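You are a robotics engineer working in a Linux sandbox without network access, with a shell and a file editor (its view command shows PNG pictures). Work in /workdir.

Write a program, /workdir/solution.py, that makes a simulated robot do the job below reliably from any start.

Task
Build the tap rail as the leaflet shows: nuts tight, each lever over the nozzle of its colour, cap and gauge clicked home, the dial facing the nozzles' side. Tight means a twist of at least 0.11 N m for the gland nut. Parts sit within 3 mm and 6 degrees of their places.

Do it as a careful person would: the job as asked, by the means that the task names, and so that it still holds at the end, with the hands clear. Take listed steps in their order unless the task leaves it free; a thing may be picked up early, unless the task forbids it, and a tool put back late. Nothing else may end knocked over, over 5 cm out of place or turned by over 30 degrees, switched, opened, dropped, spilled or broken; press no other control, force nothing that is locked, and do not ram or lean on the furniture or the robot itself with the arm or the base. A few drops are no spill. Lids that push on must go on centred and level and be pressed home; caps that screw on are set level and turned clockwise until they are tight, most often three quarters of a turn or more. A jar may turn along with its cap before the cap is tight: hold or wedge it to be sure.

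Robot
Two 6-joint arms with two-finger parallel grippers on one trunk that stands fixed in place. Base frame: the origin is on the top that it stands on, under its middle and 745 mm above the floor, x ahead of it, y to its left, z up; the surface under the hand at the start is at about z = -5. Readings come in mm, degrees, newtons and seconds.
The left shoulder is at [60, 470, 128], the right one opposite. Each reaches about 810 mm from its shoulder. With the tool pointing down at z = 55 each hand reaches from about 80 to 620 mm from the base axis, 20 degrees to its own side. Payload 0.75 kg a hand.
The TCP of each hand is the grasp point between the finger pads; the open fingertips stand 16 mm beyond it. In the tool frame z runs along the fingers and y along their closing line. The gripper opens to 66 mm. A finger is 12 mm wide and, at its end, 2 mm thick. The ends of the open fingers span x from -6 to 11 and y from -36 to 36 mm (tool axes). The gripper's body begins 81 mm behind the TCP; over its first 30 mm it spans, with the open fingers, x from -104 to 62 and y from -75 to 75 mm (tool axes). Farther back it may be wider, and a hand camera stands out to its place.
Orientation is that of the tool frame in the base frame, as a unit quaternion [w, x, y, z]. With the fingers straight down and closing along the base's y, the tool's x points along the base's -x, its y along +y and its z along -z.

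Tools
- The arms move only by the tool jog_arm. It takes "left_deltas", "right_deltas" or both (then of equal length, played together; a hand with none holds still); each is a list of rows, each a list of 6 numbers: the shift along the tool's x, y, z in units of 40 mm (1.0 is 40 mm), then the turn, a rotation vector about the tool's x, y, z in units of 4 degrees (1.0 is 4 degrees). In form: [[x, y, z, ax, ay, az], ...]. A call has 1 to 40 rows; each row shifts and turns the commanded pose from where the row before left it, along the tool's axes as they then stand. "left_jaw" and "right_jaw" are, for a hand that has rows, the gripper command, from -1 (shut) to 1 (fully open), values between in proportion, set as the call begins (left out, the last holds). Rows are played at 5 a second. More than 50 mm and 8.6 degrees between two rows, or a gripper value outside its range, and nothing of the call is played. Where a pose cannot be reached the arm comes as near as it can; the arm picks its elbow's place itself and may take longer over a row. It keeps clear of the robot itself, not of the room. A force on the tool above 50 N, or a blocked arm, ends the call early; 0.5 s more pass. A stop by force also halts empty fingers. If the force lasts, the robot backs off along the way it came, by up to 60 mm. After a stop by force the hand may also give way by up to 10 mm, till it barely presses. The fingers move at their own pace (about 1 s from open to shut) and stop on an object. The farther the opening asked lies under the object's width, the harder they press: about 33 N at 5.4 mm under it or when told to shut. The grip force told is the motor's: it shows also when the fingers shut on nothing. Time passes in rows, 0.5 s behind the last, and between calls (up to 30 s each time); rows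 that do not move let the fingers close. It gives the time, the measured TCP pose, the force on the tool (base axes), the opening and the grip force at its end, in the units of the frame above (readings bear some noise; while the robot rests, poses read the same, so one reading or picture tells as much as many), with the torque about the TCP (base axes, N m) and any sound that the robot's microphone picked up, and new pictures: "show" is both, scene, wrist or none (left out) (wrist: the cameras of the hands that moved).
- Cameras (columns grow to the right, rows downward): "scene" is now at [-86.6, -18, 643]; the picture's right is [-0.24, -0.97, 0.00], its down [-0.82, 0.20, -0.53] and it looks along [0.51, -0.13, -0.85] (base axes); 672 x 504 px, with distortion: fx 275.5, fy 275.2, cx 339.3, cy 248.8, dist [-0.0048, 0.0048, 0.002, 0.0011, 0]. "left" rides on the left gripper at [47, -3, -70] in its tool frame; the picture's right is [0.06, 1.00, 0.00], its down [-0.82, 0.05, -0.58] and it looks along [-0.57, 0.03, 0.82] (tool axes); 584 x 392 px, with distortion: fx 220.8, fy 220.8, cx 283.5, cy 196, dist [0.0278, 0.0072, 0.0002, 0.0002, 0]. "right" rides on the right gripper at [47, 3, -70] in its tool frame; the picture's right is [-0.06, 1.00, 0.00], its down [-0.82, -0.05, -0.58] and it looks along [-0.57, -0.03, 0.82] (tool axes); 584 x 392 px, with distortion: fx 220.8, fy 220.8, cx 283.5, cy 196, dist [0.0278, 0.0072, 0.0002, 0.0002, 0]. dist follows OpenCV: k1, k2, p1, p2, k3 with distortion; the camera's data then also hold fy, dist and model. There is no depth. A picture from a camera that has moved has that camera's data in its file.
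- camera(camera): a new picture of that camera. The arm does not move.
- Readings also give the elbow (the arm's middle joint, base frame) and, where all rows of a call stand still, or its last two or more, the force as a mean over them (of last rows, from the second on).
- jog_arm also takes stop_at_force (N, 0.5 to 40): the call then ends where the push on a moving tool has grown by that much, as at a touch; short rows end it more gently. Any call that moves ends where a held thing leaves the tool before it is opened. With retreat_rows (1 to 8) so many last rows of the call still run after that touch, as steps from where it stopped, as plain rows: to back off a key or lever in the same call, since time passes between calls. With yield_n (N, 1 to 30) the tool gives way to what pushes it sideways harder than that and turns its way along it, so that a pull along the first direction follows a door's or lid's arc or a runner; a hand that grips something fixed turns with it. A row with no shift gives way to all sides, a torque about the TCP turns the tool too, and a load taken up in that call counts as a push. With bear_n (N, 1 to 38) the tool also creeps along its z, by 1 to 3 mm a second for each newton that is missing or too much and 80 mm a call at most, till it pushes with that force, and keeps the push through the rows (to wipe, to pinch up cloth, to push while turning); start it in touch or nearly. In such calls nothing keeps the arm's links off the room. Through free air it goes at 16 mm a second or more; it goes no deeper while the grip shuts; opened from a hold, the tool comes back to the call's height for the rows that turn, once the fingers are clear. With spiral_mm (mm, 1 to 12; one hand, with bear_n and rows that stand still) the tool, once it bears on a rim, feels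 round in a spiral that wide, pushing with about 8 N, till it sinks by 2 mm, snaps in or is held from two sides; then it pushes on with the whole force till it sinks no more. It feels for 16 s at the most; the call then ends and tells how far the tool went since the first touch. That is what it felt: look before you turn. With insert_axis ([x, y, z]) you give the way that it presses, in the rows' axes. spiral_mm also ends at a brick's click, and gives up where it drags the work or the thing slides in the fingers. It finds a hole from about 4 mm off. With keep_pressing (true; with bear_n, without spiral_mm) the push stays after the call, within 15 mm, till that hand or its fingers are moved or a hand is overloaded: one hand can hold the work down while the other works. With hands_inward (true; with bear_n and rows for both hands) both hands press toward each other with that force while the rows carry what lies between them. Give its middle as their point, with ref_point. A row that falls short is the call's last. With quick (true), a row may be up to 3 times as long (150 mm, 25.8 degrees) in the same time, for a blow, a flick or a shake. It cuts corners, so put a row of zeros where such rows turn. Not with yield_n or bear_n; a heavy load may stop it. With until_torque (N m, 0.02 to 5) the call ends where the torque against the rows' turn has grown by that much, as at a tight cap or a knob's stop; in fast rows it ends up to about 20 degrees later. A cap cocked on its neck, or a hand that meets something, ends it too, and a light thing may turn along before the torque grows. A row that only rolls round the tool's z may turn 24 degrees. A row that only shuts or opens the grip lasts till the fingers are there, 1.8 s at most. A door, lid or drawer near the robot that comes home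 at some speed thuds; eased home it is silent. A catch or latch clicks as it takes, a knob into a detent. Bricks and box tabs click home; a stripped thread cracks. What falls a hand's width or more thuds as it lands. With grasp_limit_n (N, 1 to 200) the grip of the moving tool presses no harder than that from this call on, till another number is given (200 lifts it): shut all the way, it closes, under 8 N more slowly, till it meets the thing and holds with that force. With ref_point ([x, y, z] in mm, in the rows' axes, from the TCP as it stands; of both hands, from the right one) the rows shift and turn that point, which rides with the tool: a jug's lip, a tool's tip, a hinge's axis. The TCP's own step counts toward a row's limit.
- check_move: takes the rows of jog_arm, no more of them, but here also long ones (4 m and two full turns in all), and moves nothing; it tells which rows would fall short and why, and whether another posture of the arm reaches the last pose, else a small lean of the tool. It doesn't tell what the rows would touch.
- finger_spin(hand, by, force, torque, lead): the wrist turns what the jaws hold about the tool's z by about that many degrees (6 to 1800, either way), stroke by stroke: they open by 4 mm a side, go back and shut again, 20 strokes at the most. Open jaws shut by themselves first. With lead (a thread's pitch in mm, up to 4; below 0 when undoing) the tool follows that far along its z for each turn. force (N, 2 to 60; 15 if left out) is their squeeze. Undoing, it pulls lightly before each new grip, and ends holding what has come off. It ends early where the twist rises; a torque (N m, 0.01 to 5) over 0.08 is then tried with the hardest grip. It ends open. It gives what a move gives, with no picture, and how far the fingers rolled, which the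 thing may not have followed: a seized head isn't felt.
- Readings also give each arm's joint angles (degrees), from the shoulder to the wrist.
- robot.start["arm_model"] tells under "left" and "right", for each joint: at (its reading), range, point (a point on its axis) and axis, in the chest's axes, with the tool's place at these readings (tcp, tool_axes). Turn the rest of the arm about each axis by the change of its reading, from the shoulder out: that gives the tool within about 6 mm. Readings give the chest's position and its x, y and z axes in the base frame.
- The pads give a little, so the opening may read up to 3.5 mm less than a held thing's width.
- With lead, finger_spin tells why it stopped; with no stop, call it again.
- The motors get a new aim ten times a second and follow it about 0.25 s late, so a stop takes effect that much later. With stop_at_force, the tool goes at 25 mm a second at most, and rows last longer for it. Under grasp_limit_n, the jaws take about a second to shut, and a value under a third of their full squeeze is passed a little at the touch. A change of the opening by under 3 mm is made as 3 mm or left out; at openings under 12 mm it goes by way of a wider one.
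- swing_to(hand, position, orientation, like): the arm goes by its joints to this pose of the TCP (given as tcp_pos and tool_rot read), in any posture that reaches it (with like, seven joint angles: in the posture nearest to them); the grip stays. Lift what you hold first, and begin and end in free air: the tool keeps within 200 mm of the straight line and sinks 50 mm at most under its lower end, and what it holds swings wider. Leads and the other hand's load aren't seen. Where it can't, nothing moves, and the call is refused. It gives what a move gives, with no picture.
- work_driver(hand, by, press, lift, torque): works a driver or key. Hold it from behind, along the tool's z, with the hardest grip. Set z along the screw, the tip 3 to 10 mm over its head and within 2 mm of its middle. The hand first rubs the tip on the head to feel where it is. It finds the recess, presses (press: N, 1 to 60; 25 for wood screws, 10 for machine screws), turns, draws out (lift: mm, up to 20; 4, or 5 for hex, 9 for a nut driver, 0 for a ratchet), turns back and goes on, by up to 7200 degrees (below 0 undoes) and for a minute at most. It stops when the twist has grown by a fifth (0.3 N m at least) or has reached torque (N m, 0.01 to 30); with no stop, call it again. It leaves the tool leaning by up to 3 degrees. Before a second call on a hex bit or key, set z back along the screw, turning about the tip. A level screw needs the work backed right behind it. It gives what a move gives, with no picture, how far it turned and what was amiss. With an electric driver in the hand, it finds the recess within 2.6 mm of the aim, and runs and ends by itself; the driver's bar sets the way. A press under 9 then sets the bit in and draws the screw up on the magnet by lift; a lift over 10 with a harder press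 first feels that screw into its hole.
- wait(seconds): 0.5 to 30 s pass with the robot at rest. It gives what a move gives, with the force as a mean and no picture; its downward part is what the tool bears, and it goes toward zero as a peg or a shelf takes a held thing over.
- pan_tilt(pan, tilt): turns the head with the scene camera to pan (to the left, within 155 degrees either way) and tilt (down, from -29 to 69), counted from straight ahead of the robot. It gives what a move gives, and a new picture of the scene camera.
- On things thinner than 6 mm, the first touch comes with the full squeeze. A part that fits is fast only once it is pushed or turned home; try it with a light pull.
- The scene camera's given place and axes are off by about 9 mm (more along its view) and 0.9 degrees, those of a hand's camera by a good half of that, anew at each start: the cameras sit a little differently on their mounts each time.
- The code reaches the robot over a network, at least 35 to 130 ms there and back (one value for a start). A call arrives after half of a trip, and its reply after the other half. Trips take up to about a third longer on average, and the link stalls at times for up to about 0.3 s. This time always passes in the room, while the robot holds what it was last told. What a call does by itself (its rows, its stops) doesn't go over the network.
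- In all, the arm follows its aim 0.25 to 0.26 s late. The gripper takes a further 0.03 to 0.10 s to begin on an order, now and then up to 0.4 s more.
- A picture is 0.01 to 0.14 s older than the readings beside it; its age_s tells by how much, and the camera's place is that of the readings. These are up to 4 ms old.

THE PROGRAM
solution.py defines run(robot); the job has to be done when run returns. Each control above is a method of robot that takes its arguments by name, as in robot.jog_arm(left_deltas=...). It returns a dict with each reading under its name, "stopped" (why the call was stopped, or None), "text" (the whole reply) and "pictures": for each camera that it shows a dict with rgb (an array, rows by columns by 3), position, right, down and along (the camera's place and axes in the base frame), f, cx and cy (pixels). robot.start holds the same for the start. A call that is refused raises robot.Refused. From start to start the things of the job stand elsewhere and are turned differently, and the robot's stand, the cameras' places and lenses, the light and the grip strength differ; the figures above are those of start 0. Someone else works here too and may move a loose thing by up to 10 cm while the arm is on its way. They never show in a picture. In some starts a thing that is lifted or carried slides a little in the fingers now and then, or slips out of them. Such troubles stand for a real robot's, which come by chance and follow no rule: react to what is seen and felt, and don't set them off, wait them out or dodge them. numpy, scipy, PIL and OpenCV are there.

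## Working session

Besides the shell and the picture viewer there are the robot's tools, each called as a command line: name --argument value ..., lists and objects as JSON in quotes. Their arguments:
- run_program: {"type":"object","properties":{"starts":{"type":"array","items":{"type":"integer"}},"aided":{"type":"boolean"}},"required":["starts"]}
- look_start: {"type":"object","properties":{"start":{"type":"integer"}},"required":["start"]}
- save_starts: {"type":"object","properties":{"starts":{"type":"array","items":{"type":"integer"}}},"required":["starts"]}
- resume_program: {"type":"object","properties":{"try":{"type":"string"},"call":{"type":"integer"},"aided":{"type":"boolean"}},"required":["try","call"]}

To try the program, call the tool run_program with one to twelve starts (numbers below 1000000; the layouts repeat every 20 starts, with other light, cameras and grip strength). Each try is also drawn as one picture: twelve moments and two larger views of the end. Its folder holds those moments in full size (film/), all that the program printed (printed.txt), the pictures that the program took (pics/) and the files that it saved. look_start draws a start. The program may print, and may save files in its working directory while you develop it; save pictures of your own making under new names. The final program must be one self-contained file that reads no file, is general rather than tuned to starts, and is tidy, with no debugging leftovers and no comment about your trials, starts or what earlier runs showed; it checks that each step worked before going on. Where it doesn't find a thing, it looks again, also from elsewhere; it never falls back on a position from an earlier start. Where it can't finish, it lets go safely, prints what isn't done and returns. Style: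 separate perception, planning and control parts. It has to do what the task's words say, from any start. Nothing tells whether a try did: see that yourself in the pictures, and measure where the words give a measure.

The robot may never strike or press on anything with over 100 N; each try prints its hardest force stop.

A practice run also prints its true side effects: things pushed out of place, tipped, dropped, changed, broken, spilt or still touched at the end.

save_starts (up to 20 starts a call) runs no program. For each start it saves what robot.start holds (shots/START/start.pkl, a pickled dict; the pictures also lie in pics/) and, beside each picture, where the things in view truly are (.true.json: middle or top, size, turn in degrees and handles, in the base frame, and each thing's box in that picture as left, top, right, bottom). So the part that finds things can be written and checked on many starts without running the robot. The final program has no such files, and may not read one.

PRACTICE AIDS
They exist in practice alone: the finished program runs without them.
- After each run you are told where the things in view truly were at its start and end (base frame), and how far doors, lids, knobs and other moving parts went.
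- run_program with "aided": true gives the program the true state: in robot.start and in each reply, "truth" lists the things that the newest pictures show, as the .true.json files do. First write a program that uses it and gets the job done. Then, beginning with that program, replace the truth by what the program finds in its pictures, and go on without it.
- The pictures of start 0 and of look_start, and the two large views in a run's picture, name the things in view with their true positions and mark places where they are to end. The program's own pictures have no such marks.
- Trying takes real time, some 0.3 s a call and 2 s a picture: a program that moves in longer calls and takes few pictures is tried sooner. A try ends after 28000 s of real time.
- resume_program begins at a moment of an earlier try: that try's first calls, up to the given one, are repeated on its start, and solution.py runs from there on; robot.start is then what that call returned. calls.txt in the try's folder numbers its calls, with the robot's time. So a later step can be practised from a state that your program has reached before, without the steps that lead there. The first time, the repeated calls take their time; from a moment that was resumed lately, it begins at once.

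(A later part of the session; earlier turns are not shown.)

```bash
cd /workdir && cat src/27_kinds.py src/30_linkage.py src/40_view.py
```

```text
# Where a part can be pinched: a closing line of None is any line across its axis. The depths say
# how far the fingertips may reach beyond the point, the best first. A rough hold only serves to
# carry the part to another place on the table.
Hold = collections.namedtuple("Hold", "point closing width depths rough", defaults=[False])


class Kind:
    """A sort of part.

    hue is that of its colour (None for grey). rests are the turns in which it lies on a level
    floor, the most useful first, and leans those in which it may lean on something. In its twin
    poses it is the same as before; after one of its mix_ups, each a pivot and a turn, it only
    looks much the same.
    """

    def __init__(self, name, shape, hue, rests, leans, twins, mix_ups, holds):
        self.name, self.shape, self.hue, self.twins, self.holds = name, shape, hue, twins, holds
        self.rests, self.leans = ([pose(matrix=rotation(v)) for v in turns] for turns in (rests, leans))
        self.round = holds[0].closing is None
        self.middle = (shape.points.min(0) + shape.points.max(0)) / 2
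        self.radius = np.linalg.norm(shape.points - self.middle, axis=1).max()
        self.mix_ups = mix_ups + [(self.middle, 25 * axis) for axis in (X, -X, Y, -Y)]
        lattice = self.middle + np.array(list(itertools.product(range(-39, 40, 3), repeat=3)))
        core = lattice[shape.clearance(lattice) < -2]
        self.core = core[::1 + 2 * (len(core) // 400)]

    def standing(self, attitude, spot):
        """The pose with that attitude whose bulk is over spot and whose lowest point is level with it."""
        turned = pose(matrix=attitude[:3, :3])
        foot = np.r_[apply(turned, self.core).mean(0)[:2], apply(turned, self.shape.points)[:, 2].min()]
        return pose(spot - foot) @ turned

    def settled(self, place):
        """The pose tipped about its middle into the nearest of the rests."""
        up = place[2, :3]
        spins = [turn(Z, 90 - heading(up))] if self.round else self.twins
        nearest = max(((rest @ spin)[2, :3] for rest in self.rests for spin in spins), key=up.dot)
        return place @ pose(self.middle, alignment(nearest, up)) @ pose(-self.middle)


def yaws(step):
    return [turn(Z, angle) for angle in range(0, 360, step)]


def lever_kind(colour, hue):
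    return Kind(f"{colour} lever", LEVER, hue,
                rests=[(0, 0, 0), (4, 90, 4)], leans=[(18, 0, 0), (-18, 0, 0), (0, 35, 0), (0, -35, 0)],
                twins=[np.eye(4), shift(0, 0, 14) @ turn(Y, 180)],
                mix_ups=[((0, -18, 7), v) for v in (180 * Z, 90 * Y, 50 * Y, -50 * Y)],
                holds=[Hold((0, 0, 7), X, 19.9, (5.5, 3.5, 2)), Hold((0, -29, 7), X, 12.6, (5.5, 3), True),
                       Hold((0, -14, 7), Z, 14, (6, 3), True), Hold((0, -18, 7), Y, 55.6, (4, 2), True)])


RAIL, KEY, LEVER = rail_shape(), key_shape(), lever_shape()
OVERTURNS = [180 * X, 90 * X, -90 * X, 90 * Y, -90 * Y]
PLUG = Kind("taper plug", plug_shape(), 63,
            rests=[(0, 0, 0), (86.5, 0, 0)], leans=[(62, 0, 0), (105, 0, 0)], twins=yaws(180),
            mix_ups=[((0, 0, 24), v) for v in (180 * X, 30 * Z, 60 * Z, 90 * Z, 120 * Z, 150 * Z)],
            holds=[Hold((0, 0, 36), None, 12, (9, 7, 5, 3.5)), Hold((0, 0, 18), None, 20, (7, 4), True),
                   Hold((0, 0, 27.5), Z, 55, (4, 2), True)])
NUT = Kind("gland nut", nut_shape(), None,
           rests=[(0, 0, 0), (90, 0, 0), (180, 0, 0)], leans=[(27, 0, 0), (55, 0, 0)], twins=yaws(15),
           mix_ups=[((0, 0, 7), 180 * X)], holds=[Hold((0, 0, 7), None, 36, (5.5, 3.5, 2))])
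CAP = Kind("blanking cap", cap_shape(), 37,
           rests=[(0, 0, 0), (90, 0, 0), (180, 0, 0)], leans=[(35, 0, 0)], twins=yaws(15),
           mix_ups=[((0, 0, 10), v) for v in OVERTURNS], holds=[Hold((0, 0, 9), None, 22.2, (6, 4, 2.5))])
GAUGE = Kind("pressure gauge", gauge_shape(), 66,
             rests=[(90, 0, 0), (-90, 0, 0)], leans=[(72, 0, 0), (108, 0, 0), (88, 16, -16), (88, -16, 16)],
             twins=[np.eye(4)], mix_ups=[((0, 0, 51.5), v) for v in [180 * Z, *np.outer(range(20, 360, 20), Y)]],
             holds=[Hold((0, 0, 51.5), X, 48.5, (7, 5, 3)), Hold((0, 0, 60), Y, 22, (9,))])
LEVERS = [lever_kind("red", 7), lever_kind("yellow", 80), lever_kind("blue", -125)]
KIT = collections.Counter([PLUG, NUT] * len(BOSSES) + LEVERS + [CAP, GAUGE])


class Part:
    """A part and its pose. While it is held it has a hold, and a grasp: its pose in the tool's frame."""

    def __init__(self, kind, place):
        self.kind, self.shape, self.pose = kind, kind.shape, place
        self.grasp, self.hold, self.seat = None, None, None
        self.fast, self.failures = False, 0

    @property
    def middle(self):
        return apply(self.pose, self.kind.core).mean(0)


class Seat:
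    """A place on a landmark that takes a part from above.

    A part that is more than its play off the middle is stopped at the height rim; else it sinks to home.
    """

    def __init__(self, kind, base, x, y, rim, home, play):
        self.kind, self.base, self.x, self.y, self.rim, self.home, self.play = kind, base, x, y, rim, home, play

    def pose(self, yaw=0.0):
        return self.base.pose @ shift(self.x, self.y, self.home) @ turn(Z, yaw)

    def error(self, part):
        """The shift and turn by which a part, or the nearest of its twins, is off the seat."""
        errors = [difference(inverse(self.pose()) @ part.pose @ twin, np.eye(4)) for twin in self.kind.twins]
        return min(errors, key=lambda error: np.linalg.norm(error[3:]))


# ----------------------------------------------------------------------------
# The robot: its joints, and the outline and bulk of its hands.
# ----------------------------------------------------------------------------

DOWN = np.diag([-1.0, 1.0, -1.0])
FULL_OPENING = 66.0
FINGERTIP = 17.5
PAD_X = 3.0


class Linkage:
    """One arm's waist, shoulder, elbow, forearm roll, wrist pitch and wrist roll."""

    LINKS = [(0, 0, 0), (0, 0, 0), (60, 0, 300), (0, 0, 0), (0, 0, 300), (0, 0, 0)]
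    AXES = [Z, Y, Y, Z, Y, Z]
    HAND = 199.7
    LOW = np.array([-150, -70, 32, -120, 14, -168])
    HIGH = np.array([150, 64, 168, 120, 120, 168])

    def __init__(self, side):
        self.sign = 1 if side == "right" else -1
        self.shoulder = np.array([60.0, -470.0 * self.sign, 128.0])

    def frames(self, joints):
        frame, result = pose(self.shoulder), []
        for link, axis, angle in zip(self.LINKS, self.AXES, joints):
            frame = frame @ pose(link, rotation(axis * angle))
            result.append(frame)
        return result

    def tool(self, joints):
        return self.frames(joints)[-1] @ shift(0, 0, self.HAND)

    def joints(self, tools):
        """The joint angles, elbow up, that bring the tool to each pose or as near as can be."""
        wrist = tools[..., :3, 3] - self.HAND * tools[..., :3, 2] - self.shoulder
        x, y, z = np.moveaxis(wrist, -1, 0)
        upper, lower, crank = math.hypot(60, 300), 300.0, math.atan2(60, 300)
        span = np.minimum(np.linalg.norm(wrist, axis=-1), upper + lower)
        inner = np.arccos(np.clip((upper ** 2 + span ** 2 - lower ** 2) / (2 * upper * span), -1, 1))
        outer = np.arccos(np.clip((span ** 2 - upper ** 2 - lower ** 2) / (2 * upper * lower), -1, 1))
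        waist, shoulder, elbow = np.arctan2(y, x), np.arctan2(np.hypot(x, y), z) - inner - crank, outer + crank
        rows = np.moveaxis(tools[..., :3, :3], (-2, -1), (0, 1))
        outward, across = (np.cos(a) * rows[0] + np.sin(a) * rows[1] for a in (waist, waist + np.pi / 2))
        under, along = (np.cos(a) * outward - np.sin(a) * rows[2]
                        for a in (shoulder + elbow, shoulder + elbow - np.pi / 2))
        hand = np.arctan2(across[2], under[2]), np.arccos(along[2].clip(-1, 1)), np.arctan2(along[1], -along[0])
        return np.degrees(np.stack([waist, shoulder, elbow, *hand], -1))

    def margin(self, joints):
        """How many degrees the joints are inside the range that is used."""
        return np.minimum(joints - self.LOW, self.HIGH - joints).min(-1)

    def jacobian(self, joints):
        """The tool's shift (mm) and turn (degrees) for each degree of each joint."""
        frames = self.frames(joints)
        axes = np.array([frame[:3, :3] @ axis for frame, axis in zip(frames, self.AXES)])
        levers = apply(frames[-1], (0, 0, self.HAND)) - np.array(frames)[:, :3, 3]
        return np.c_[np.radians(np.cross(axes, levers)), axes].T

    def sag(self, joints):
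        """The moment of the arm's weight on each joint, as a share of that at full stretch."""
        pitch = np.radians([joints[1], joints[1] + joints[2]])
        frames = self.frames(joints)
        hand = frames[-1][:3, 2]
        forward = hand @ rotation(Z * joints[0])[:, 0]
        elbow = 0.85 * np.sin(pitch[1]) + 0.15 * forward
        return np.array([0, 0.6 * np.sin(pitch[0] + 0.18) + 0.4 * elbow, elbow, 0,
                         np.cross(hand, -Z) @ frames[4][:3, 1], 0])


def finger_corners(opening, side):
    """Corners of a finger as its camera sees them: outer edge, the tip's two ends, inner edge."""
    corners = np.array([(14.5, 12.6, -12), (8.4, -0.1, 17.5), (-1.9, -0.1, 17.6), (-19.5, 4.2, -38)])
    return (corners + Y * 0.51 * opening) * [1, side, 1]


def finger_outline(opening):
    shape = Shape()
    for side in (1, -1):
        outer, front, back, inner = finger_corners(opening, side)
        shape.line(outer, front, 16, side)
        shape.line(front, back, 5, side)
        shape.line(back, inner, 26, side)
    return shape


def hand_balls(opening):
    """Rows of x, y, z and radius in the tool frame that stand for the fingers and the gripper."""
    balls = []
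    for z in (17.5, 13, 8, 2, -5, -13, -22, -32, -44, -56, -70):
        back, front, thick = (np.interp(-z, [-17.5, 12, 48], v) for v in
                              ([-3, -12, -27], [9, 16, 28], [2.5, 12.6, 24]))
        for x in np.linspace(back, front, 3 if z > 0 else 5):
            for y in itertools.product((-1, 1), (0.51 * opening, 0.51 * opening + thick)):
                balls.append((x, y[0] * y[1], z, 0 if z > 0 else 1.5))
    balls += [(x, y, -93, 14) for x in (-12, 12) for y in range(-66, 67, 22)]
    balls += [(50, 0, -80, 19), (35, 0, -112, 16), (-55, 0, -115, 16), (0, 0, -135, 42), (0, 0, -195, 46)]
    balls += [(x, y, z, 21) for x, z in ((-80, -132), (-106, -124)) for y in (-18, 18)]
    return np.array(balls, float)


# ----------------------------------------------------------------------------
# Perception: pictures, and the fitting of a shape's edges to them.
# ----------------------------------------------------------------------------

def stated_camera_pose(picture):
    u, _, vt = np.linalg.svd(np.c_[picture["right"], picture["down"], picture["along"]])
    return pose(picture["position"], u @ vt)


class View:
    """A picture with its lens, the camera's pose, the arm's read joints and a mask of what the fingers cover."""

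    def __init__(self, picture, camera_pose=None, joints=None):
        self.pose, self.joints = stated_camera_pose(picture) if camera_pose is None else camera_pose, joints
        self.focal = np.array([picture["f"], picture.get("fy", picture["f"])], float)
        self.centre = np.array([picture["cx"], picture["cy"]], float)
        self.distortion = np.array(picture.get("dist", np.zeros(5)), float)
        self.rgb = np.asarray(picture["rgb"])
        self.size = np.array(self.rgb.shape[1::-1])
        self.covered = np.ones(self.rgb.shape[:2], bool)
        self.covered[2:-2, 2:-2] = False
        self.image = cv2.GaussianBlur(self.rgb.astype(np.float32), (0, 0), 0.6)
        steps = np.linalg.norm(np.diff(self.image[:self.size[1] // 3:3], axis=1), axis=2)
        self.noise = max(float(np.median(steps)), 1.0)
        colours = self.image[:self.size[1] // 2:4, ::4].reshape(-1, 3) + 1
        colours = colours[colours.min(1) >= min(35, np.median(colours.min(1)))]
        self.grey = np.median(colours / colours.mean(1, keepdims=True), axis=0)
        self.edge_maps = {}

    def seen_from(self, camera_pose):
        other = copy.copy(self)
        other.pose = camera_pose
        return other

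    @property
    def eye(self):
        return self.pose[:3, 3]

    def edges(self, tolerance):
        if tolerance not in self.edge_maps:
            self.edge_maps[tolerance] = EdgeMap(self, tolerance)
        return self.edge_maps[tolerance]

    def sharpness(self, points):
        """1 for points near enough to make out a part, 0 for those too far away."""
        return np.clip((420 - np.linalg.norm(points - self.eye, axis=1)) / 100, 0, 1)

    def local(self, points):
        return (points - self.eye) @ self.pose[:3, :3]

    def through_lens(self, x, y, z):
        """The column and row at which a point in the camera's frame appears."""
        depth = np.maximum(z, 0.4 * np.maximum(np.abs(x), np.abs(y)) + 1e-3)
        x, y = x / depth, y / depth
        (k1, k2, p1, p2, k3), (fx, fy), (cx, cy) = self.distortion.tolist(), self.focal.tolist(), self.centre.tolist()
        r = x * x + y * y
        gain = np.maximum(1 + r * (k1 + r * (k2 + r * k3)), 0.6) + 2 * (p1 * y + p2 * x)
        return (x * gain + p2 * r) * fx + cx, (y * gain + p1 * r) * fy + cy

    def project(self, points):
        return np.array(self.through_lens(*self.local(points).T)).T

    def on_plane(self, pixels, z):
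        """Where the rays through these pixels meet the level plane at height z."""
        lens = np.array([[self.focal[0], 0, self.centre[0]], [0, self.focal[1], self.centre[1]], Z])
        flat = cv2.undistortPoints(np.array(pixels, float).reshape(-1, 1, 2), lens, self.distortion)
        rays = np.c_[flat.reshape(-1, 2), np.ones(len(flat))] @ self.pose[:3, :3].T
        return self.eye + rays * ((z - self.eye[2]) / np.minimum(rays[:, 2], -1e-3))[:, None]

    def index(self, columns, rows):
        """The number of the nearest pixel, counted row by row."""
        width, height = self.size.tolist()
        return (rows + 0.5).clip(0, height - 1).astype(np.int32) * width + (columns + 0.5).clip(0, width - 1).astype(np.int32)

    def shows(self, pixels):
        return ~self.covered.take(self.index(*pixels.T))

    def sample(self, pixels):
        return cv2.remap(self.image, pixels.astype(np.float32), None, cv2.INTER_LINEAR, borderMode=cv2.BORDER_REPLICATE)

    def tints(self, pixels):
        """The colours at these pixels against the table's grey, as complex numbers whose angle is the hue."""
        columns, rows = np.rint(pixels).astype(int).T
        red, green, blue = np.log(self.image[rows, columns] / self.grey + 12).T
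        return red - green + 1j * (green - blue)

    def grain(self, colours):
        """How much such colours change from pixel to pixel by noise and by the texture of things."""
        return np.hypot(self.noise, 0.008 * colours.sum(-1))

    def nearest_edges(self, pixels, normals, polarity, reach):
        """Offset along each normal to the likeliest edge within reach, and trust in it (0..1)."""
        offsets = np.arange(-math.ceil(reach * 2) - 2, math.ceil(reach * 2) + 3) * 0.5
        tangents = normals[:, ::-1] * [-1, 1]
        line = pixels[:, None] + offsets[:, None] * normals[:, None]
        left, middle, right = (self.sample(line + k * tangents[:, None]) for k in (-1, 0, 1))
        profile = (left + middle + right) / 3
        change = profile[:, 2:] - profile[:, :-2]
        across = np.linalg.norm(change, axis=2)
        along = np.linalg.norm(right - left, axis=2)[:, 2:-2] / 2
        before, peak, after = across[:, :-2], across[:, 1:-1], across[:, 2:]
        offsets = offsets[2:-2]
        valid = (peak >= before) & (peak > after) & (change.sum(2)[:, 1:-1] * polarity[:, None] >= 0)
        trust = valid * np.clip((peak / self.grain(profile[:, 2:-2]) - 1.5) / 3.5, 0, 1)
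        trust *= np.clip(2 - 3 * along / (peak + 1e-6), 0, 1)
        merit = trust * peak ** 0.4 * np.exp(-(offsets / reach) ** 2)
        best = np.arange(len(pixels)), merit.argmax(1)
        curve = np.minimum(before[best] - 2 * peak[best] + after[best], -1e-6)
        return offsets[best[1]] + 0.25 * (before[best] - after[best]) / curve * valid[best], trust[best]


Edges = collections.namedtuple("Edges", "pixels jacobian offset trust length")
Fit = collections.namedtuple("Fit", "pose support length information")

WIDE = (12, 9, 7, 5, 3.5, 2.5, 2, 1.5)
NEAR = (6, 4, 3, 2, 1.5)
FINE = (3, 2, 1.5)


def visible_outline(shape, place, view, clutter=None):
    """The shape's edge points that the view should show: place, pixel, normal, length, polarity."""
    eye = apply(inverse(place), view.eye)
    points, steps, polarity = shape.outline(eye)
    world = apply(place, points)
    pixels = view.project(world)
    keep = np.flatnonzero(view.shows(pixels))
    keep = keep[~shape.hides(points[keep], eye)] if len(keep) else keep
    if clutter is not None and len(keep):
        keep = keep[~clutter.hides(world[keep], view.eye, skin=1.5)]
    step = (view.project(apply(place, points[keep] + 0.1 * steps[keep])) - pixels[keep]) * 10
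    normals = unit(step)[:, ::-1] * [-1, 1]
    return world[keep], pixels[keep], normals, np.linalg.norm(step, axis=1), polarity[keep]


def match_edges(shape, place, view, reach, clutter=None):
    world, pixels, normals, length, polarity = visible_outline(shape, place, view, clutter)
    if not len(world):
        return Edges(pixels, np.zeros((0, 6)), length, length, length)
    offset, trust = view.nearest_edges(pixels, normals, polarity, reach)
    p = view.local(world)
    flat = normals * view.focal / p[:, 2:]
    by_shift = np.c_[flat, -(flat * p[:, :2]).sum(1) / p[:, 2]] @ view.pose[:3, :3].T
    by_turn = np.radians(np.cross(world - place[:3, 3], by_shift))
    return Edges(pixels, np.c_[by_shift, by_turn], offset, trust, np.minimum(length, 5.0))


def spread(sigmas, frame=np.eye(4)):
    """Information matrix of a pose known to these sigmas (3 shifts, 3 turns) along a frame's axes."""
    axes = np.kron(np.eye(2), frame[:3, :3])
    return axes @ np.diag(1 / np.square(np.array(sigmas, float))) @ axes.T


def fit(shape, views, start, prior, reaches=NEAR, clutter=None, anchor=None):
    """Moves the shape from start till its edges lie on those in the views.

    prior is the information with which the shape is held at anchor (start if left out).
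    The support is the share of the visible outline that then has an edge under it.
    """
    place, anchor = start, start if anchor is None else anchor
    for reach in reaches:
        parts = [match_edges(shape, place, view, reach, clutter) for view in views]
        edges = Edges(*(np.concatenate(column) for column in zip(*parts)))
        pull, step = prior @ difference(place, anchor), np.zeros(6)
        scale = 0.3 * reach
        for _ in range(4):
            miss = edges.offset - edges.jacobian @ step
            weight = edges.trust * edges.length / 8 / (scale ** 2 + miss ** 2)
            information = edges.jacobian.T @ (weight[:, None] * edges.jacobian)
            step = np.linalg.solve(information + prior, edges.jacobian.T @ (weight * edges.offset) - pull)
        place = nudge(place, step)
    agree = edges.trust * np.clip(2 - 1.6 * np.abs(edges.offset - edges.jacobian @ step), 0, 1)
    length = edges.length.sum()
    return Fit(place, float(agree @ edges.length / max(length, 1.0)), float(length), information)


def anchored(view, known):
    """The view with its camera's pose corrected by the known things that it shows."""
    seen = Shape().add(known, inverse(view.pose))
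    found = fit(seen, [view], view.pose, spread([1.5, 1.5, 1.5, 0.4, 0.4, 0.4]))
    return view.seen_from(view.pose @ inverse(found.pose) @ view.pose)


def mask_fingers(view, tool, opening):
    """Marks what the fingers may cover in a hand's view."""
    mask = np.zeros(view.covered.shape, np.uint8)
    for side in (1, -1):
        outer, front, back, inner = view.project(apply(tool, finger_corners(opening, side)))
        below = back + (inner - back) * 4
        beside = outer + (side * 2000, -60)
        polygon = [outer, front, back, below, (beside[0], below[1]), beside]
        cv2.fillPoly(mask, [np.rint(polygon).astype(np.int32)], 1)
    view.covered |= cv2.dilate(mask, np.ones((7, 7), np.uint8)) > 0


class EdgeMap:
    """For each of eight directions, how surely an edge runs that way near each pixel."""

    def __init__(self, view, tolerance):
        dx, dy = (cv2.Sobel(view.image, cv2.CV_32F, *d) / 8 for d in ((1, 0), (0, 1)))
        doubled = (dx * dx - dy * dy).sum(2) + 2j * (dx * dy).sum(2)
        size = np.sqrt(np.abs(doubled)).astype(np.float32)
        crest = size > 0.6 * cv2.dilate(size, np.ones((3, 3), np.uint8))
        self.contrast = size / view.grain(view.image) * crest * ~view.covered
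        self.direction = doubled / (np.abs(doubled) + 1e-6)
        strength = np.clip((self.contrast - 1.2) / 3, 0, 1)
        disc = cv2.getStructuringElement(cv2.MORPH_ELLIPSE, (2 * tolerance + 1,) * 2)
        layers = []
        for k in range(8):
            agree = np.cos(np.angle(doubled) - k * np.pi / 4).clip(0) ** 3
            layer = cv2.dilate((strength * agree).astype(np.float32), disc)
            layers.append(cv2.GaussianBlur(layer, (0, 0), 0.4 + 0.5 * tolerance))
        layers = np.array(layers)
        self.layers = (layers - 0.5 * layers.mean(0)) * ~view.covered

    def sweep(self, view, shape, place, shifts, most=150):
        """For the shape at each of these shifts from place: edge found, and outline in view (px)."""
        eye = apply(inverse(place), view.eye)
        points, steps, _ = shape.outline(eye)
        keep = np.flatnonzero(~shape.hides(points, eye))
        stride = math.ceil(len(keep) / most)
        points, steps = apply(place, points[keep[::stride]]), steps[keep[::stride]] @ place[:3, :3].T
        step = view.project(points + steps / 2) - view.project(points - steps / 2)
        layer = np.rint(np.arctan2(step[:, 0], -step[:, 1]) * 8 / np.pi).astype(int) % 8
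        x, y, z = (view.local(points).T.astype(np.float32)[:, None]
                   + (shifts @ view.pose[:3, :3]).T.astype(np.float32)[..., None])
        index = view.index(*view.through_lens(x, y, z))
        weight = np.minimum(np.linalg.norm(step, axis=1), 6.0) * stride
        return self.layers.take(index + layer * view.covered.size) @ weight, ~view.covered.take(index) @ weight


def grid(half_x, half_y, step):
    """Level shifts that cover a rectangle."""
    xs, ys = (np.arange(-(half // step), half // step + 1) * step for half in (half_x, half_y))
    return np.array([(x, y, 0.0) for x in xs for y in ys])


def likely_places(shape, views, places, shifts, count, slack=1.8, apart=8.0):
    """The best poses among all the places under all the shifts, by the edges that they explain."""
    maps = [view.edges(round(np.clip(slack * view.focal[0] / distance(view.eye, places[0][:3, 3]), 1, 3)))
            for view in views]
    found = []
    for place in places:
        edge, outline = np.sum([m.sweep(view, shape, place, shifts) for m, view in zip(maps, views)], axis=0)
        score = edge / (outline + 0.25 * outline.max() + 1)
        for _ in range(min(count, 3)):
            best = score.argmax()
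            found.append((score[best], pose(shifts[best]) @ place))
            score[np.linalg.norm(shifts - shifts[best], axis=1) < apart] = -1
    chosen = []
    for _, place in sorted(found, key=lambda item: -item[0]):
        if all(np.abs(difference(place, other)).max() > apart for other in chosen):
            chosen.append(place)
            if len(chosen) == count:
                break
    return chosen
```

```bash
cd /workdir && cat dev/d2.txt | tail -40; pkill -f d2.py; cat src/45_survey.py src/50_bench.py src/55_parts.py
```

```text
== 0_start4 52s n=11 197 174 147 105 27x 23x 210 103 92 61 60 59 27 q [((0.64), 244), ((0.72), 196)]
  TILT blue tap lever 0 19
== 0_start1 57s n=11 164 140 119 104 48x 42x 135 89 65 64 58 47 31 14x 13x q [((0.64), 169), ((0.72), 311)]
  TILT blanking cap 0 5
== 0_start6 59s n=11 194 121 111 94 23x 18x 128 115 110 106 80 56 43 18x 16x q [((0.56), 255), ((0.68), 166)]
== _start10 64s n=11 218 152 89 74 14x 10x 111 111 96 72 62 55 49 14x 9x q [((0.67), 151), ((0.67), 239)]
board turned [0.37, 0.63, 0.37, 0.73]
== _start13 49s n=11 165 139 118 87 19x 19x 119 118 118 106 54 53 51 q [((0.69), 276), ((0.73), 240)]
== _start11 60s n=11 241 137 112 108 12x 11x 111 107 105 101 100 55 37 21x 18x q [((0.68), 170), ((0.72), 247)]
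== _start14 56s n=11 190 184 147 137 31x 21x 115x 96 89 85 83 71 53 33 q [((0.66), 168), ((0.72), 258)]
== _start18 55s n=11 174 168 149 111 25x 19x 115 106 82 76 46 43x 36 36 28x q [((0.61), 245), ((0.62), 230)]


def carry(lever):
    """Maps a shift and turn at one point to those at the point that lies lever away."""
    result = np.eye(6)
    result[:3, 3:] = np.radians(np.cross(np.eye(3), lever)).T
    return result


class Calibration:
    """How an arm's true joints and its camera's true mount differ from the stated ones."""

    DOUBT = np.r_[[2.0] * 6, 0.6, 0.6, 0.3, 7.0, 5.0, 7.0, 0.6, 0.6, 0.6]
    YIELDING = [1, 2, 4]

    def __init__(self, linkage, stated_mount):
        self.linkage, self.stated_mount = linkage, stated_mount
        self.values = np.zeros(len(self.DOUBT))

    @property
    def mount(self):
        return nudge(self.stated_mount, self.values[9:])

    def joint_errors(self, joints):
        """Each joint's error for each unit of the first nine values: its offset and its sag."""
        return np.c_[np.eye(6), np.diag(self.linkage.sag(joints))[:, self.YIELDING]]

    def true(self, read):
        return read + self.joint_errors(read) @ self.values[:9]

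    def read(self, true):
        guess = true - self.values[:6]
        return guess + true - self.true(guess)

    def camera(self, read):
        return self.linkage.tool(self.true(read)) @ self.mount


class Landmark:
    """Something large that stands level on the table."""

    DOUBT = np.array([25.0, 25.0, 10.0, 4.0])

    def __init__(self, shape, place):
        self.shape, self.pose, self.guess = shape, place, place


Sighting = collections.namedtuple("Sighting", "calibration joints landmark seen weight")


class Survey:
    """Finds the arms' calibrations and the landmarks' poses that best explain all sightings."""

    def __init__(self, calibrations):
        self.calibrations, self.landmarks, self.sightings = list(calibrations), [], []
        self.covariance = np.diag(np.concatenate([c.DOUBT for c in self.calibrations]) ** 2)

    def add(self, calibration, joints, landmark, view, found):
        """Takes in the fit of a landmark, or of the hand's own fingers if landmark is None."""
        floor = [0.3, 0.2, 0.7, 0.3, 0.3, 0.3] if landmark is None else [0.15] * 3 + [0.08] * 3
        covariance = np.linalg.inv(found.information + 1e-6 * np.eye(6)) + np.diag(floor) ** 2
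        axes = np.kron(np.eye(2), view.pose[:3, :3])
        weight = axes.T @ np.linalg.inv(covariance) @ axes
        if landmark is not None and landmark not in self.landmarks:
            self.landmarks.append(landmark)
        self.sightings.append(Sighting(calibration, joints, landmark, inverse(view.pose) @ found.pose, weight))
        for _ in range(4):
            self._improve()

    def _columns(self, item):
        if isinstance(item, Calibration):
            return 15 * self.calibrations.index(item) + np.arange(15)
        first = 15 * len(self.calibrations) + 1 + 3 * self.landmarks.index(item)
        return np.array([first, first + 1, 15 * len(self.calibrations), first + 2])

    def _linearise(self, sighting, size):
        """A sighting's error, its derivatives by all unknowns, and its weight."""
        calibration, slope = sighting.calibration, np.zeros((6, size))
        columns, tool, target = self._columns(calibration), np.eye(4), np.eye(4)
        if sighting.landmark is not None:
            joints = calibration.true(sighting.joints)
            tool, target = calibration.linkage.tool(joints), sighting.landmark.pose
            slope[:, columns[:9]] = (carry(target[:3, 3] - tool[:3, 3]) @ calibration.linkage.jacobian(joints)
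                                     @ calibration.joint_errors(sighting.joints))
            slope[:, self._columns(sighting.landmark)] = -np.eye(6)[:, [0, 1, 2, 5]]
        camera = tool @ calibration.mount
        slope[:, columns[9:]] = carry(target[:3, 3] - camera[:3, 3]) @ np.kron(np.eye(2), tool[:3, :3])
        axes = np.kron(np.eye(2), camera[:3, :3])
        return difference(camera @ sighting.seen, target), slope, axes @ sighting.weight @ axes.T

    def _improve(self):
        size = 15 * len(self.calibrations) + 1 + 3 * len(self.landmarks)
        normal, pull = np.eye(size) * 1e-6, np.zeros(size)
        priors = [(c, c.values, c.DOUBT) for c in self.calibrations]
        priors += [(m, difference(m.pose, m.guess)[[0, 1, 2, 5]], m.DOUBT) for m in self.landmarks]
        for item, off, doubt in priors:
            columns = self._columns(item)
            normal[columns, columns] += doubt ** -2
            pull[columns] += off / doubt ** 2
        for sighting in self.sightings:
            error, slope, weight = self._linearise(sighting, size)
            weight = weight / math.sqrt(1 + error @ weight @ error / 12)
            normal += slope.T @ weight @ slope
            pull += slope.T @ weight @ error
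        self.covariance = np.linalg.inv(normal)
        step = -self.covariance @ pull
        for calibration in self.calibrations:
            calibration.values = calibration.values + step[self._columns(calibration)]
        for landmark in self.landmarks:
            x, y, z, yaw = step[self._columns(landmark)]
            landmark.pose = nudge(landmark.pose, np.array([x, y, z, 0, 0, yaw]))
            landmark.pose[2, 3] = self.landmarks[0].pose[2, 3]


def find_large(shape, view, middle, half_size, headings):
    """The best fit of a large thing anywhere in a rectangle of the table."""
    places = [pose(middle, rotation(Z * yaw)) for yaw in headings]
    starts = likely_places(shape, [view], places, grid(*half_size, 8), 6, slack=5.5, apart=12)
    if headings[-1] - headings[0] > 170:
        starts += [start @ turn(Z, 180) for start in starts]
    fits = [fit(shape, [view], start, spread([20, 20, 4, 1, 1, 6]), (4, 3, 2.5, 2, 1.5)) for start in starts]
    return max(fits, key=lambda found: found.support)


def find_near(shape, view, guess, reach, headings=(-3, 0, 3), clutter=None):
    """The best fit of a large thing that stands within about reach mm of guess."""
    places = [guess @ turn(Z, yaw) for yaw in headings]
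    starts = [likely_places(shape, [view], [place], grid(reach, reach, 3), 1, slack=4)[0] for place in places]
    fits = [fit(shape, [view], start, spread([8, 8, 8, 2, 2, 2]), WIDE[2:], clutter) for start in starts]
    return max(fits, key=lambda found: found.support * min(found.length, 600))


def find_fingers(view, opening):
    """Where the fingers stand in a view whose camera is placed in the tool's frame."""
    shape, prior = finger_outline(opening), spread([7, 7, 7, 0.6, 0.6, 0.6])
    fits = [fit(shape, [view], shift(x, 0, 0), prior, (24, 18, 14) + WIDE) for x in (0, -8, 8)]
    return max(fits, key=lambda found: found.support)


class Bench:
    """What is known of the things on the table."""

    def __init__(self, rail, boards, leaflet):
        self.rail, self.boards, self.leaflet = rail, boards, leaflet
        self.parts = []

    @property
    def table(self):
        return self.rail.pose[2, 3]

    @property
    def frame(self):
        """The middle of the work place, between the boards, with y toward the left one."""
        left, right = (self.boards[side].pose[:3, 3] for side in ("left", "right"))
        return level(pose((left + right) / 2, rotation(Z * (heading(left - right) - 90))), self.table)

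    def obstacles(self, without=None):
        result = robot_shape().add(room_shape(), self.frame)
        for thing in [self.rail, self.leaflet, *self.boards.values(), *self.parts]:
            if thing is not without:
                result.add(thing.shape, thing.pose)
        return result

    def seated_on(self, landmark):
        return [part for part in self.parts if part.seat is not None and part.seat.base is landmark]

    def move(self, landmark, place):
        """Takes a landmark, with the parts that are seated on it, to be at another place."""
        step = level(place, self.table) @ inverse(landmark.pose)
        for thing in [landmark, *self.seated_on(landmark)]:
            thing.pose = step @ thing.pose

    def missing(self):
        return KIT - collections.Counter(part.kind for part in self.parts)

    def hiding_places(self):
        """Spots where a part hardly stands out against what is behind it: in the holders and on the rail."""
        spots = [apply(self.boards[side].pose, (x, y, 0)) for side in HOLDERS for x, y, *_ in HOLDERS[side]]
        return spots + list(apply(self.rail.pose, [(x, y, 0) for x in range(-125, 126, 50) for y in (-22, 22)]))


def first_look(view):
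    """The rail, the boards and the leaflet as the head's camera shows them, or None if it doesn't."""
    half_turn, landmarks = range(0, 180, 5), []
    for shape, middle, half_size, headings in [(RAIL, (290, 0, 0), (180, 240), half_turn),
                                               (board_shape(HOLDERS["left"]), (300, 290, 0), (200, 200), half_turn),
                                               (board_shape(HOLDERS["right"]), (300, -290, 0), (200, 200), half_turn),
                                               (leaflet_shape(), (480, 0, 0), (160, 240), range(-130, -49, 3))]:
        found = find_large(shape, view, middle, half_size, headings)
        if found.support < 0.3:
            return None
        landmarks.append(Landmark(shape, level(found.pose)))
    rail, left, right, leaflet = landmarks
    return Bench(rail, {"left": left, "right": right}, leaflet)


def best_views(views, point, count):
    """The nearest of the views that show the surroundings of a point."""
    around = point + 14 * np.array([X, -X, Y, -Y])
    showing = [view for view in views if view.shows(view.project(around)).all()]
    return sorted(showing, key=lambda view: distance(view.eye, point))[:count]


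def likeness(tints, hue):
    """How like the hue each tint is, from 0 to 1."""
    depth = np.clip((np.abs(tints) - 0.1) / 0.15, 0, 1)
    return 1 - depth if hue is None else depth * np.exp(-(wrap(np.angle(tints, deg=True) - hue) / 32) ** 2)


def seen_tints(points, views, clutter):
    tints = [np.zeros(1)]
    for view in views:
        pixels = view.project(points)
        tints.append(view.tints(pixels[view.shows(pixels) & ~clutter.hides(points, view.eye, skin=1.5)]))
    return np.concatenate(tints)


def crowding(pixels, normals, others, other_normals, lengths):
    """How many of the other edges run through each edge point."""
    across, along = (way @ others.T - (way * pixels).sum(1)[:, None] for way in (normals, normals[:, ::-1] * [-1, 1]))
    nearness = np.maximum(1 - (along / 4.5) ** 2 - (across / 2.5) ** 2, 0) * (normals @ other_normals.T) ** 2
    return nearness ** 2 @ lengths / 4.8


Finding = collections.namedtuple("Finding", "kind pose quality merit")


class Scene:
    """Some views of a spot, with the things there that are known already."""

    def __init__(self, views, known, spot):
        self.views, self.solids, self.lines = views, known.near(spot, 70), []
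        for view in views:
            _, pixels, normals, lengths, _ = visible_outline(self.solids, np.eye(4), view)
            parts = np.linspace(-0.4, 0.4, 5)[:, None, None] * normals[:, ::-1] * [-1, 1] * lengths[:, None]
            self.lines.append(((pixels + parts).reshape(-1, 2), np.tile(normals, (5, 1)), np.tile(lengths / 5, 5)))

    def judge(self, kind, place):
        """How well a part in this pose accounts for the edges and colours that nothing else accounts for."""
        explained = outline = 1e-6
        for view, lines in zip(self.views, self.lines):
            _, pixels, normals, lengths, polarity = visible_outline(kind.shape, place, view, self.solids)
            if len(pixels):
                offset, trust = view.nearest_edges(pixels, normals, polarity, 1.5)
                lengths = np.minimum(lengths, 5.0)
                own = lengths / np.maximum(crowding(pixels, normals, pixels, normals, lengths), 1)
                own *= np.clip(1 - crowding(pixels, normals, *lines), 0, 1)
                explained += own @ (trust * np.clip(2 - 1.4 * np.abs(offset), 0, 1))
                outline += own.sum()
        colour = likeness(seen_tints(apply(place, kind.core), self.views, self.solids), kind.hue).mean()
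        gap = self.solids.clearance(apply(place, kind.shape.points)).min()
        odd = 0.04 * max(abs(gap) - 2.5, 0) + 0.05 * min(angle_between(place[2, :3], kind.settled(place)[2, :3]) / 6, 1)
        quality = explained / outline + 0.3 * (colour - 0.7) - odd
        return Finding(kind, place, quality, (quality - 0.3) * outline)

    def fitted(self, kind, start, tipping):
        prior = spread([6, 6, 4, tipping, tipping, 15])
        return self.judge(kind, fit(kind.shape, self.views, start, prior, (5, 4, 3, 2.5, 2, 1.5), self.solids).pose)

    def refine(self, kind, starts):
        """The best fit from any of these poses, lying freely or flat."""
        findings = []
        for start in starts:
            flat = kind.settled(start)
            findings.append(self.fitted(kind, start, 0.4 if angle_between(start[2, :3], flat[2, :3]) < 1 else 12))
        best = max(findings, key=lambda finding: finding.merit)
        findings += [self.fitted(kind, kind.settled(best.pose), 0.4), self.fitted(kind, best.pose, 12)]
        return max(findings, key=lambda finding: finding.merit)

    def unmix(self, found):
        """The finding, or a better one among the poses that look much the same."""
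        for _ in range(3):
            starts = [found.pose @ pose(pivot, rotation(v)) @ pose(np.negative(pivot)) for pivot, v in found.kind.mix_ups]
            starts += [pose(3.5 * way) @ found.pose for way in (X, -X, Y, -Y)]
            other = self.refine(found.kind, starts)
            gain, found = other.merit - found.merit, max(found, other, key=lambda finding: finding.merit)
            if gain < 15 or found.merit < 0:
                break
        return found


def find_part(kind, views, spot, known, hunches=()):
    """The best fit of a part of this kind that lies, any way up, near a spot on the table."""
    reach = 16 + 0.55 * kind.radius
    shifts, starts = np.vstack([grid(reach, reach, 3.5) + floor * Z for floor in (0, BOARD_TOP)]), list(hunches)
    for attitude in kind.rests + kind.leans:
        step = 360 if kind.round and abs(attitude[2, 2]) > 0.99 else 15 if kind.radius > 22 else 30
        places = [kind.standing(yaw @ attitude, spot) for yaw in yaws(step)]
        starts += likely_places(kind.shape, views, places, shifts, 4 if attitude is kind.rests[0] else 2)
    scene = Scene(views, known, spot)
    return scene.unmix(scene.refine(kind, starts))


def identify(kinds, views, spot, known):
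    """The finding of whichever of these kinds lies at a spot on the table, or None."""
    views = best_views(views, spot + 18 * Z, 3)
    tints = seen_tints(spot + grid(24, 24, 3) + 18 * Z, views[:1], known.near(spot, 70))
    shares = {kind: likeness(tints, kind.hue).mean() for kind in kinds}
    likely = [kind for kind in kinds if views and (kind is GAUGE or shares[kind] > 0.02)
              and shares[kind] == max(shares[other] for other in kinds if other.shape is kind.shape)]
    findings = [find_part(kind, views, spot, known) for kind in likely]
    dbg("identify", spot, [(f.kind.name[:3], f.quality, round(f.merit)) for f in findings])
    return max((f for f in findings if f.quality > 0.45 and f.merit > 70), key=lambda f: f.merit, default=None)


class Traces:
    """The edges and colours in some views that belong to no known thing, laid onto the table."""

    HEIGHT = 20

    def __init__(self, views, bench):
        self.spots = apply(bench.frame, grid(340, 660, 6)) + self.HEIGHT * Z
        self.tree, self.views, self.marks = cKDTree(self.spots), views, []
        self.seen, self.tried = np.zeros(len(self.spots)), np.zeros(len(self.spots), bool)
        known = bench.obstacles()
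        for view in views:
            edges, lattice = view.edges(1), np.argwhere(~view.covered[::2, ::2])[:, ::-1] * 2
            sharp, coloured = edges.contrast > 4.5, lattice[np.abs(view.tints(lattice)) > 0.35]
            pixels = np.vstack([np.argwhere(sharp)[:, ::-1], coloured, view.centre])
            ends, on_boards = (view.on_plane(pixels, bench.table + z + 4) for z in (0, BOARD_TOP))
            for board in bench.boards.values():
                inside = np.all(np.abs(apply(inverse(board.pose), on_boards)[:, :2]) < (88, 98), axis=1)
                ends[inside] = on_boards[inside]
            bare = ~known.hides(ends, view.eye, skin=-3.5)
            self.marks.append((ends[bare], np.r_[edges.direction[sharp], np.zeros(len(coloured) + 1)][bare]))
            self.seen += view.shows(view.project(self.spots)) * view.sharpness(self.spots)

    def strongest(self):
        """The untried spot with the most marks around it, and their amount; a straight line hardly counts."""
        sums = np.zeros((3, len(self.spots)))
        for view, (ends, directions) in zip(self.views, self.marks):
            marks = ends + (view.eye - ends) * ((self.spots[0, 2] - ends[:, 2:]) / (view.eye[2] - ends[:, 2:]))
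            pairs = self.tree.sparse_distance_matrix(cKDTree(marks), 32, output_type="ndarray")
            size = view.sharpness(marks) * np.linalg.norm(marks - view.eye, axis=1) / view.focal[0] / 3
            weight, direction = size[pairs["j"]] * (1 - (pairs["v"] / 32) ** 2), directions[pairs["j"]]
            sums += [np.bincount(pairs["i"], weight * v, len(self.spots)) for v in (1, direction.real, direction.imag)]
        amount = (sums[0] - 0.9 * np.hypot(*sums[1:])) * ~self.tried / (self.seen + 0.5)
        best = amount.argmax()
        self.tried |= np.linalg.norm(self.spots - self.spots[best], axis=1) < 22
        return self.spots[best] - self.HEIGHT * Z, amount[best]

    def explain(self, part):
        solid = Shape().add(part.shape, part.pose)
        for k, (view, (ends, directions)) in enumerate(zip(self.views, self.marks)):
            bare = ~solid.hides(ends, view.eye, skin=-4.5)
            self.marks[k] = ends[bare], directions[bare]


def refind(part, view, known, tipping):
    """The finding of a part that should still be about where it was; tipping is how far it may have tipped."""
    scene, prior = Scene([view], known, part.middle), spread([5, 5, 1, tipping, tipping, 20])
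    prior = carry(part.middle - part.pose[:3, 3]).T @ prior @ carry(part.middle - part.pose[:3, 3])
    starts = [pose(3 * way) @ part.pose for way in (0 * X, X, -X, Y, -Y)]
    if part.kind is PLUG:
        starts += [part.pose @ turn(Z, angle) for angle in (-60, -30, 30, 60, 90)]
    fits = [fit(part.shape, [view], start, prior, NEAR, scene.solids) for start in starts]
    return max((scene.judge(part.kind, found.pose) for found in fits), key=lambda finding: finding.merit)


def squared_up(grasp, hold):
    """The grasp after the closing pads have centred the part and turned it square to them."""
    closing = grasp[1, :3]
    wanted = unit(closing * [1, 1, 0]) if hold.closing is None else hold.closing * np.sign(closing @ hold.closing)
    grasp = grasp @ pose(hold.point, alignment(wanted, closing)) @ pose(np.negative(hold.point))
    return shift(0, -apply(grasp, hold.point)[1], 0) @ grasp


def find_in_hand(part, view):
    """The finding of a held part in a view whose camera is placed in the tool's frame."""
    point = apply(part.grasp, part.hold.point)
    scene, lever = Scene([view], Shape(), point), carry(point - part.grasp[:3, 3])
    doubt = np.diag([2.0, 0.4, 2.0, 0.6, 4.0, 0.6]) ** 2
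    if part.hold.closing is None:
        doubt[3:, 3:] += 8.0 ** 2 * np.outer(part.grasp[:3, 2], part.grasp[:3, 2])
    prior, best = lever.T @ np.linalg.inv(doubt) @ lever, None
    for steps, enough in ([(0, 0, 0)], 0.7), (itertools.product((-4, 0, 4), (-4, 0, 4), (-12, 0, 12)), 0):
        for x, z, pitch in steps:
            start = pose(point + (x, 0, z), rotation(Y * pitch)) @ pose(-point) @ part.grasp
            found = scene.judge(part.kind, fit(part.shape, [view], start, prior, WIDE[1:]).pose)
            if best is None or found.merit > 1.15 * best.merit + 10:
                best = found
        if best.quality > enough:
            break
    return best


def nozzle_colours(views, rail):
    """The kinds of lever that go with the coloured collars of the nozzles, from the spigot's end on."""
    known = Shape().add(RAIL, rail.pose)
    collar = [(8.1 * math.cos(angle), -18, 19.5 + 8.1 * math.sin(angle)) for angle in np.linspace(0.3, 2.84, 9)]
    tints = [seen_tints(apply(rail.pose @ shift(x, 0, 0), collar), views, known) for x in BOSSES]
    dbg("colours", [[likeness(t, kind.hue).mean() for kind in LEVERS] for t in tints])
    return max(itertools.permutations(LEVERS),
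               key=lambda kinds: sum(likeness(seen, kind.hue).mean() for seen, kind in zip(tints, kinds)))
```

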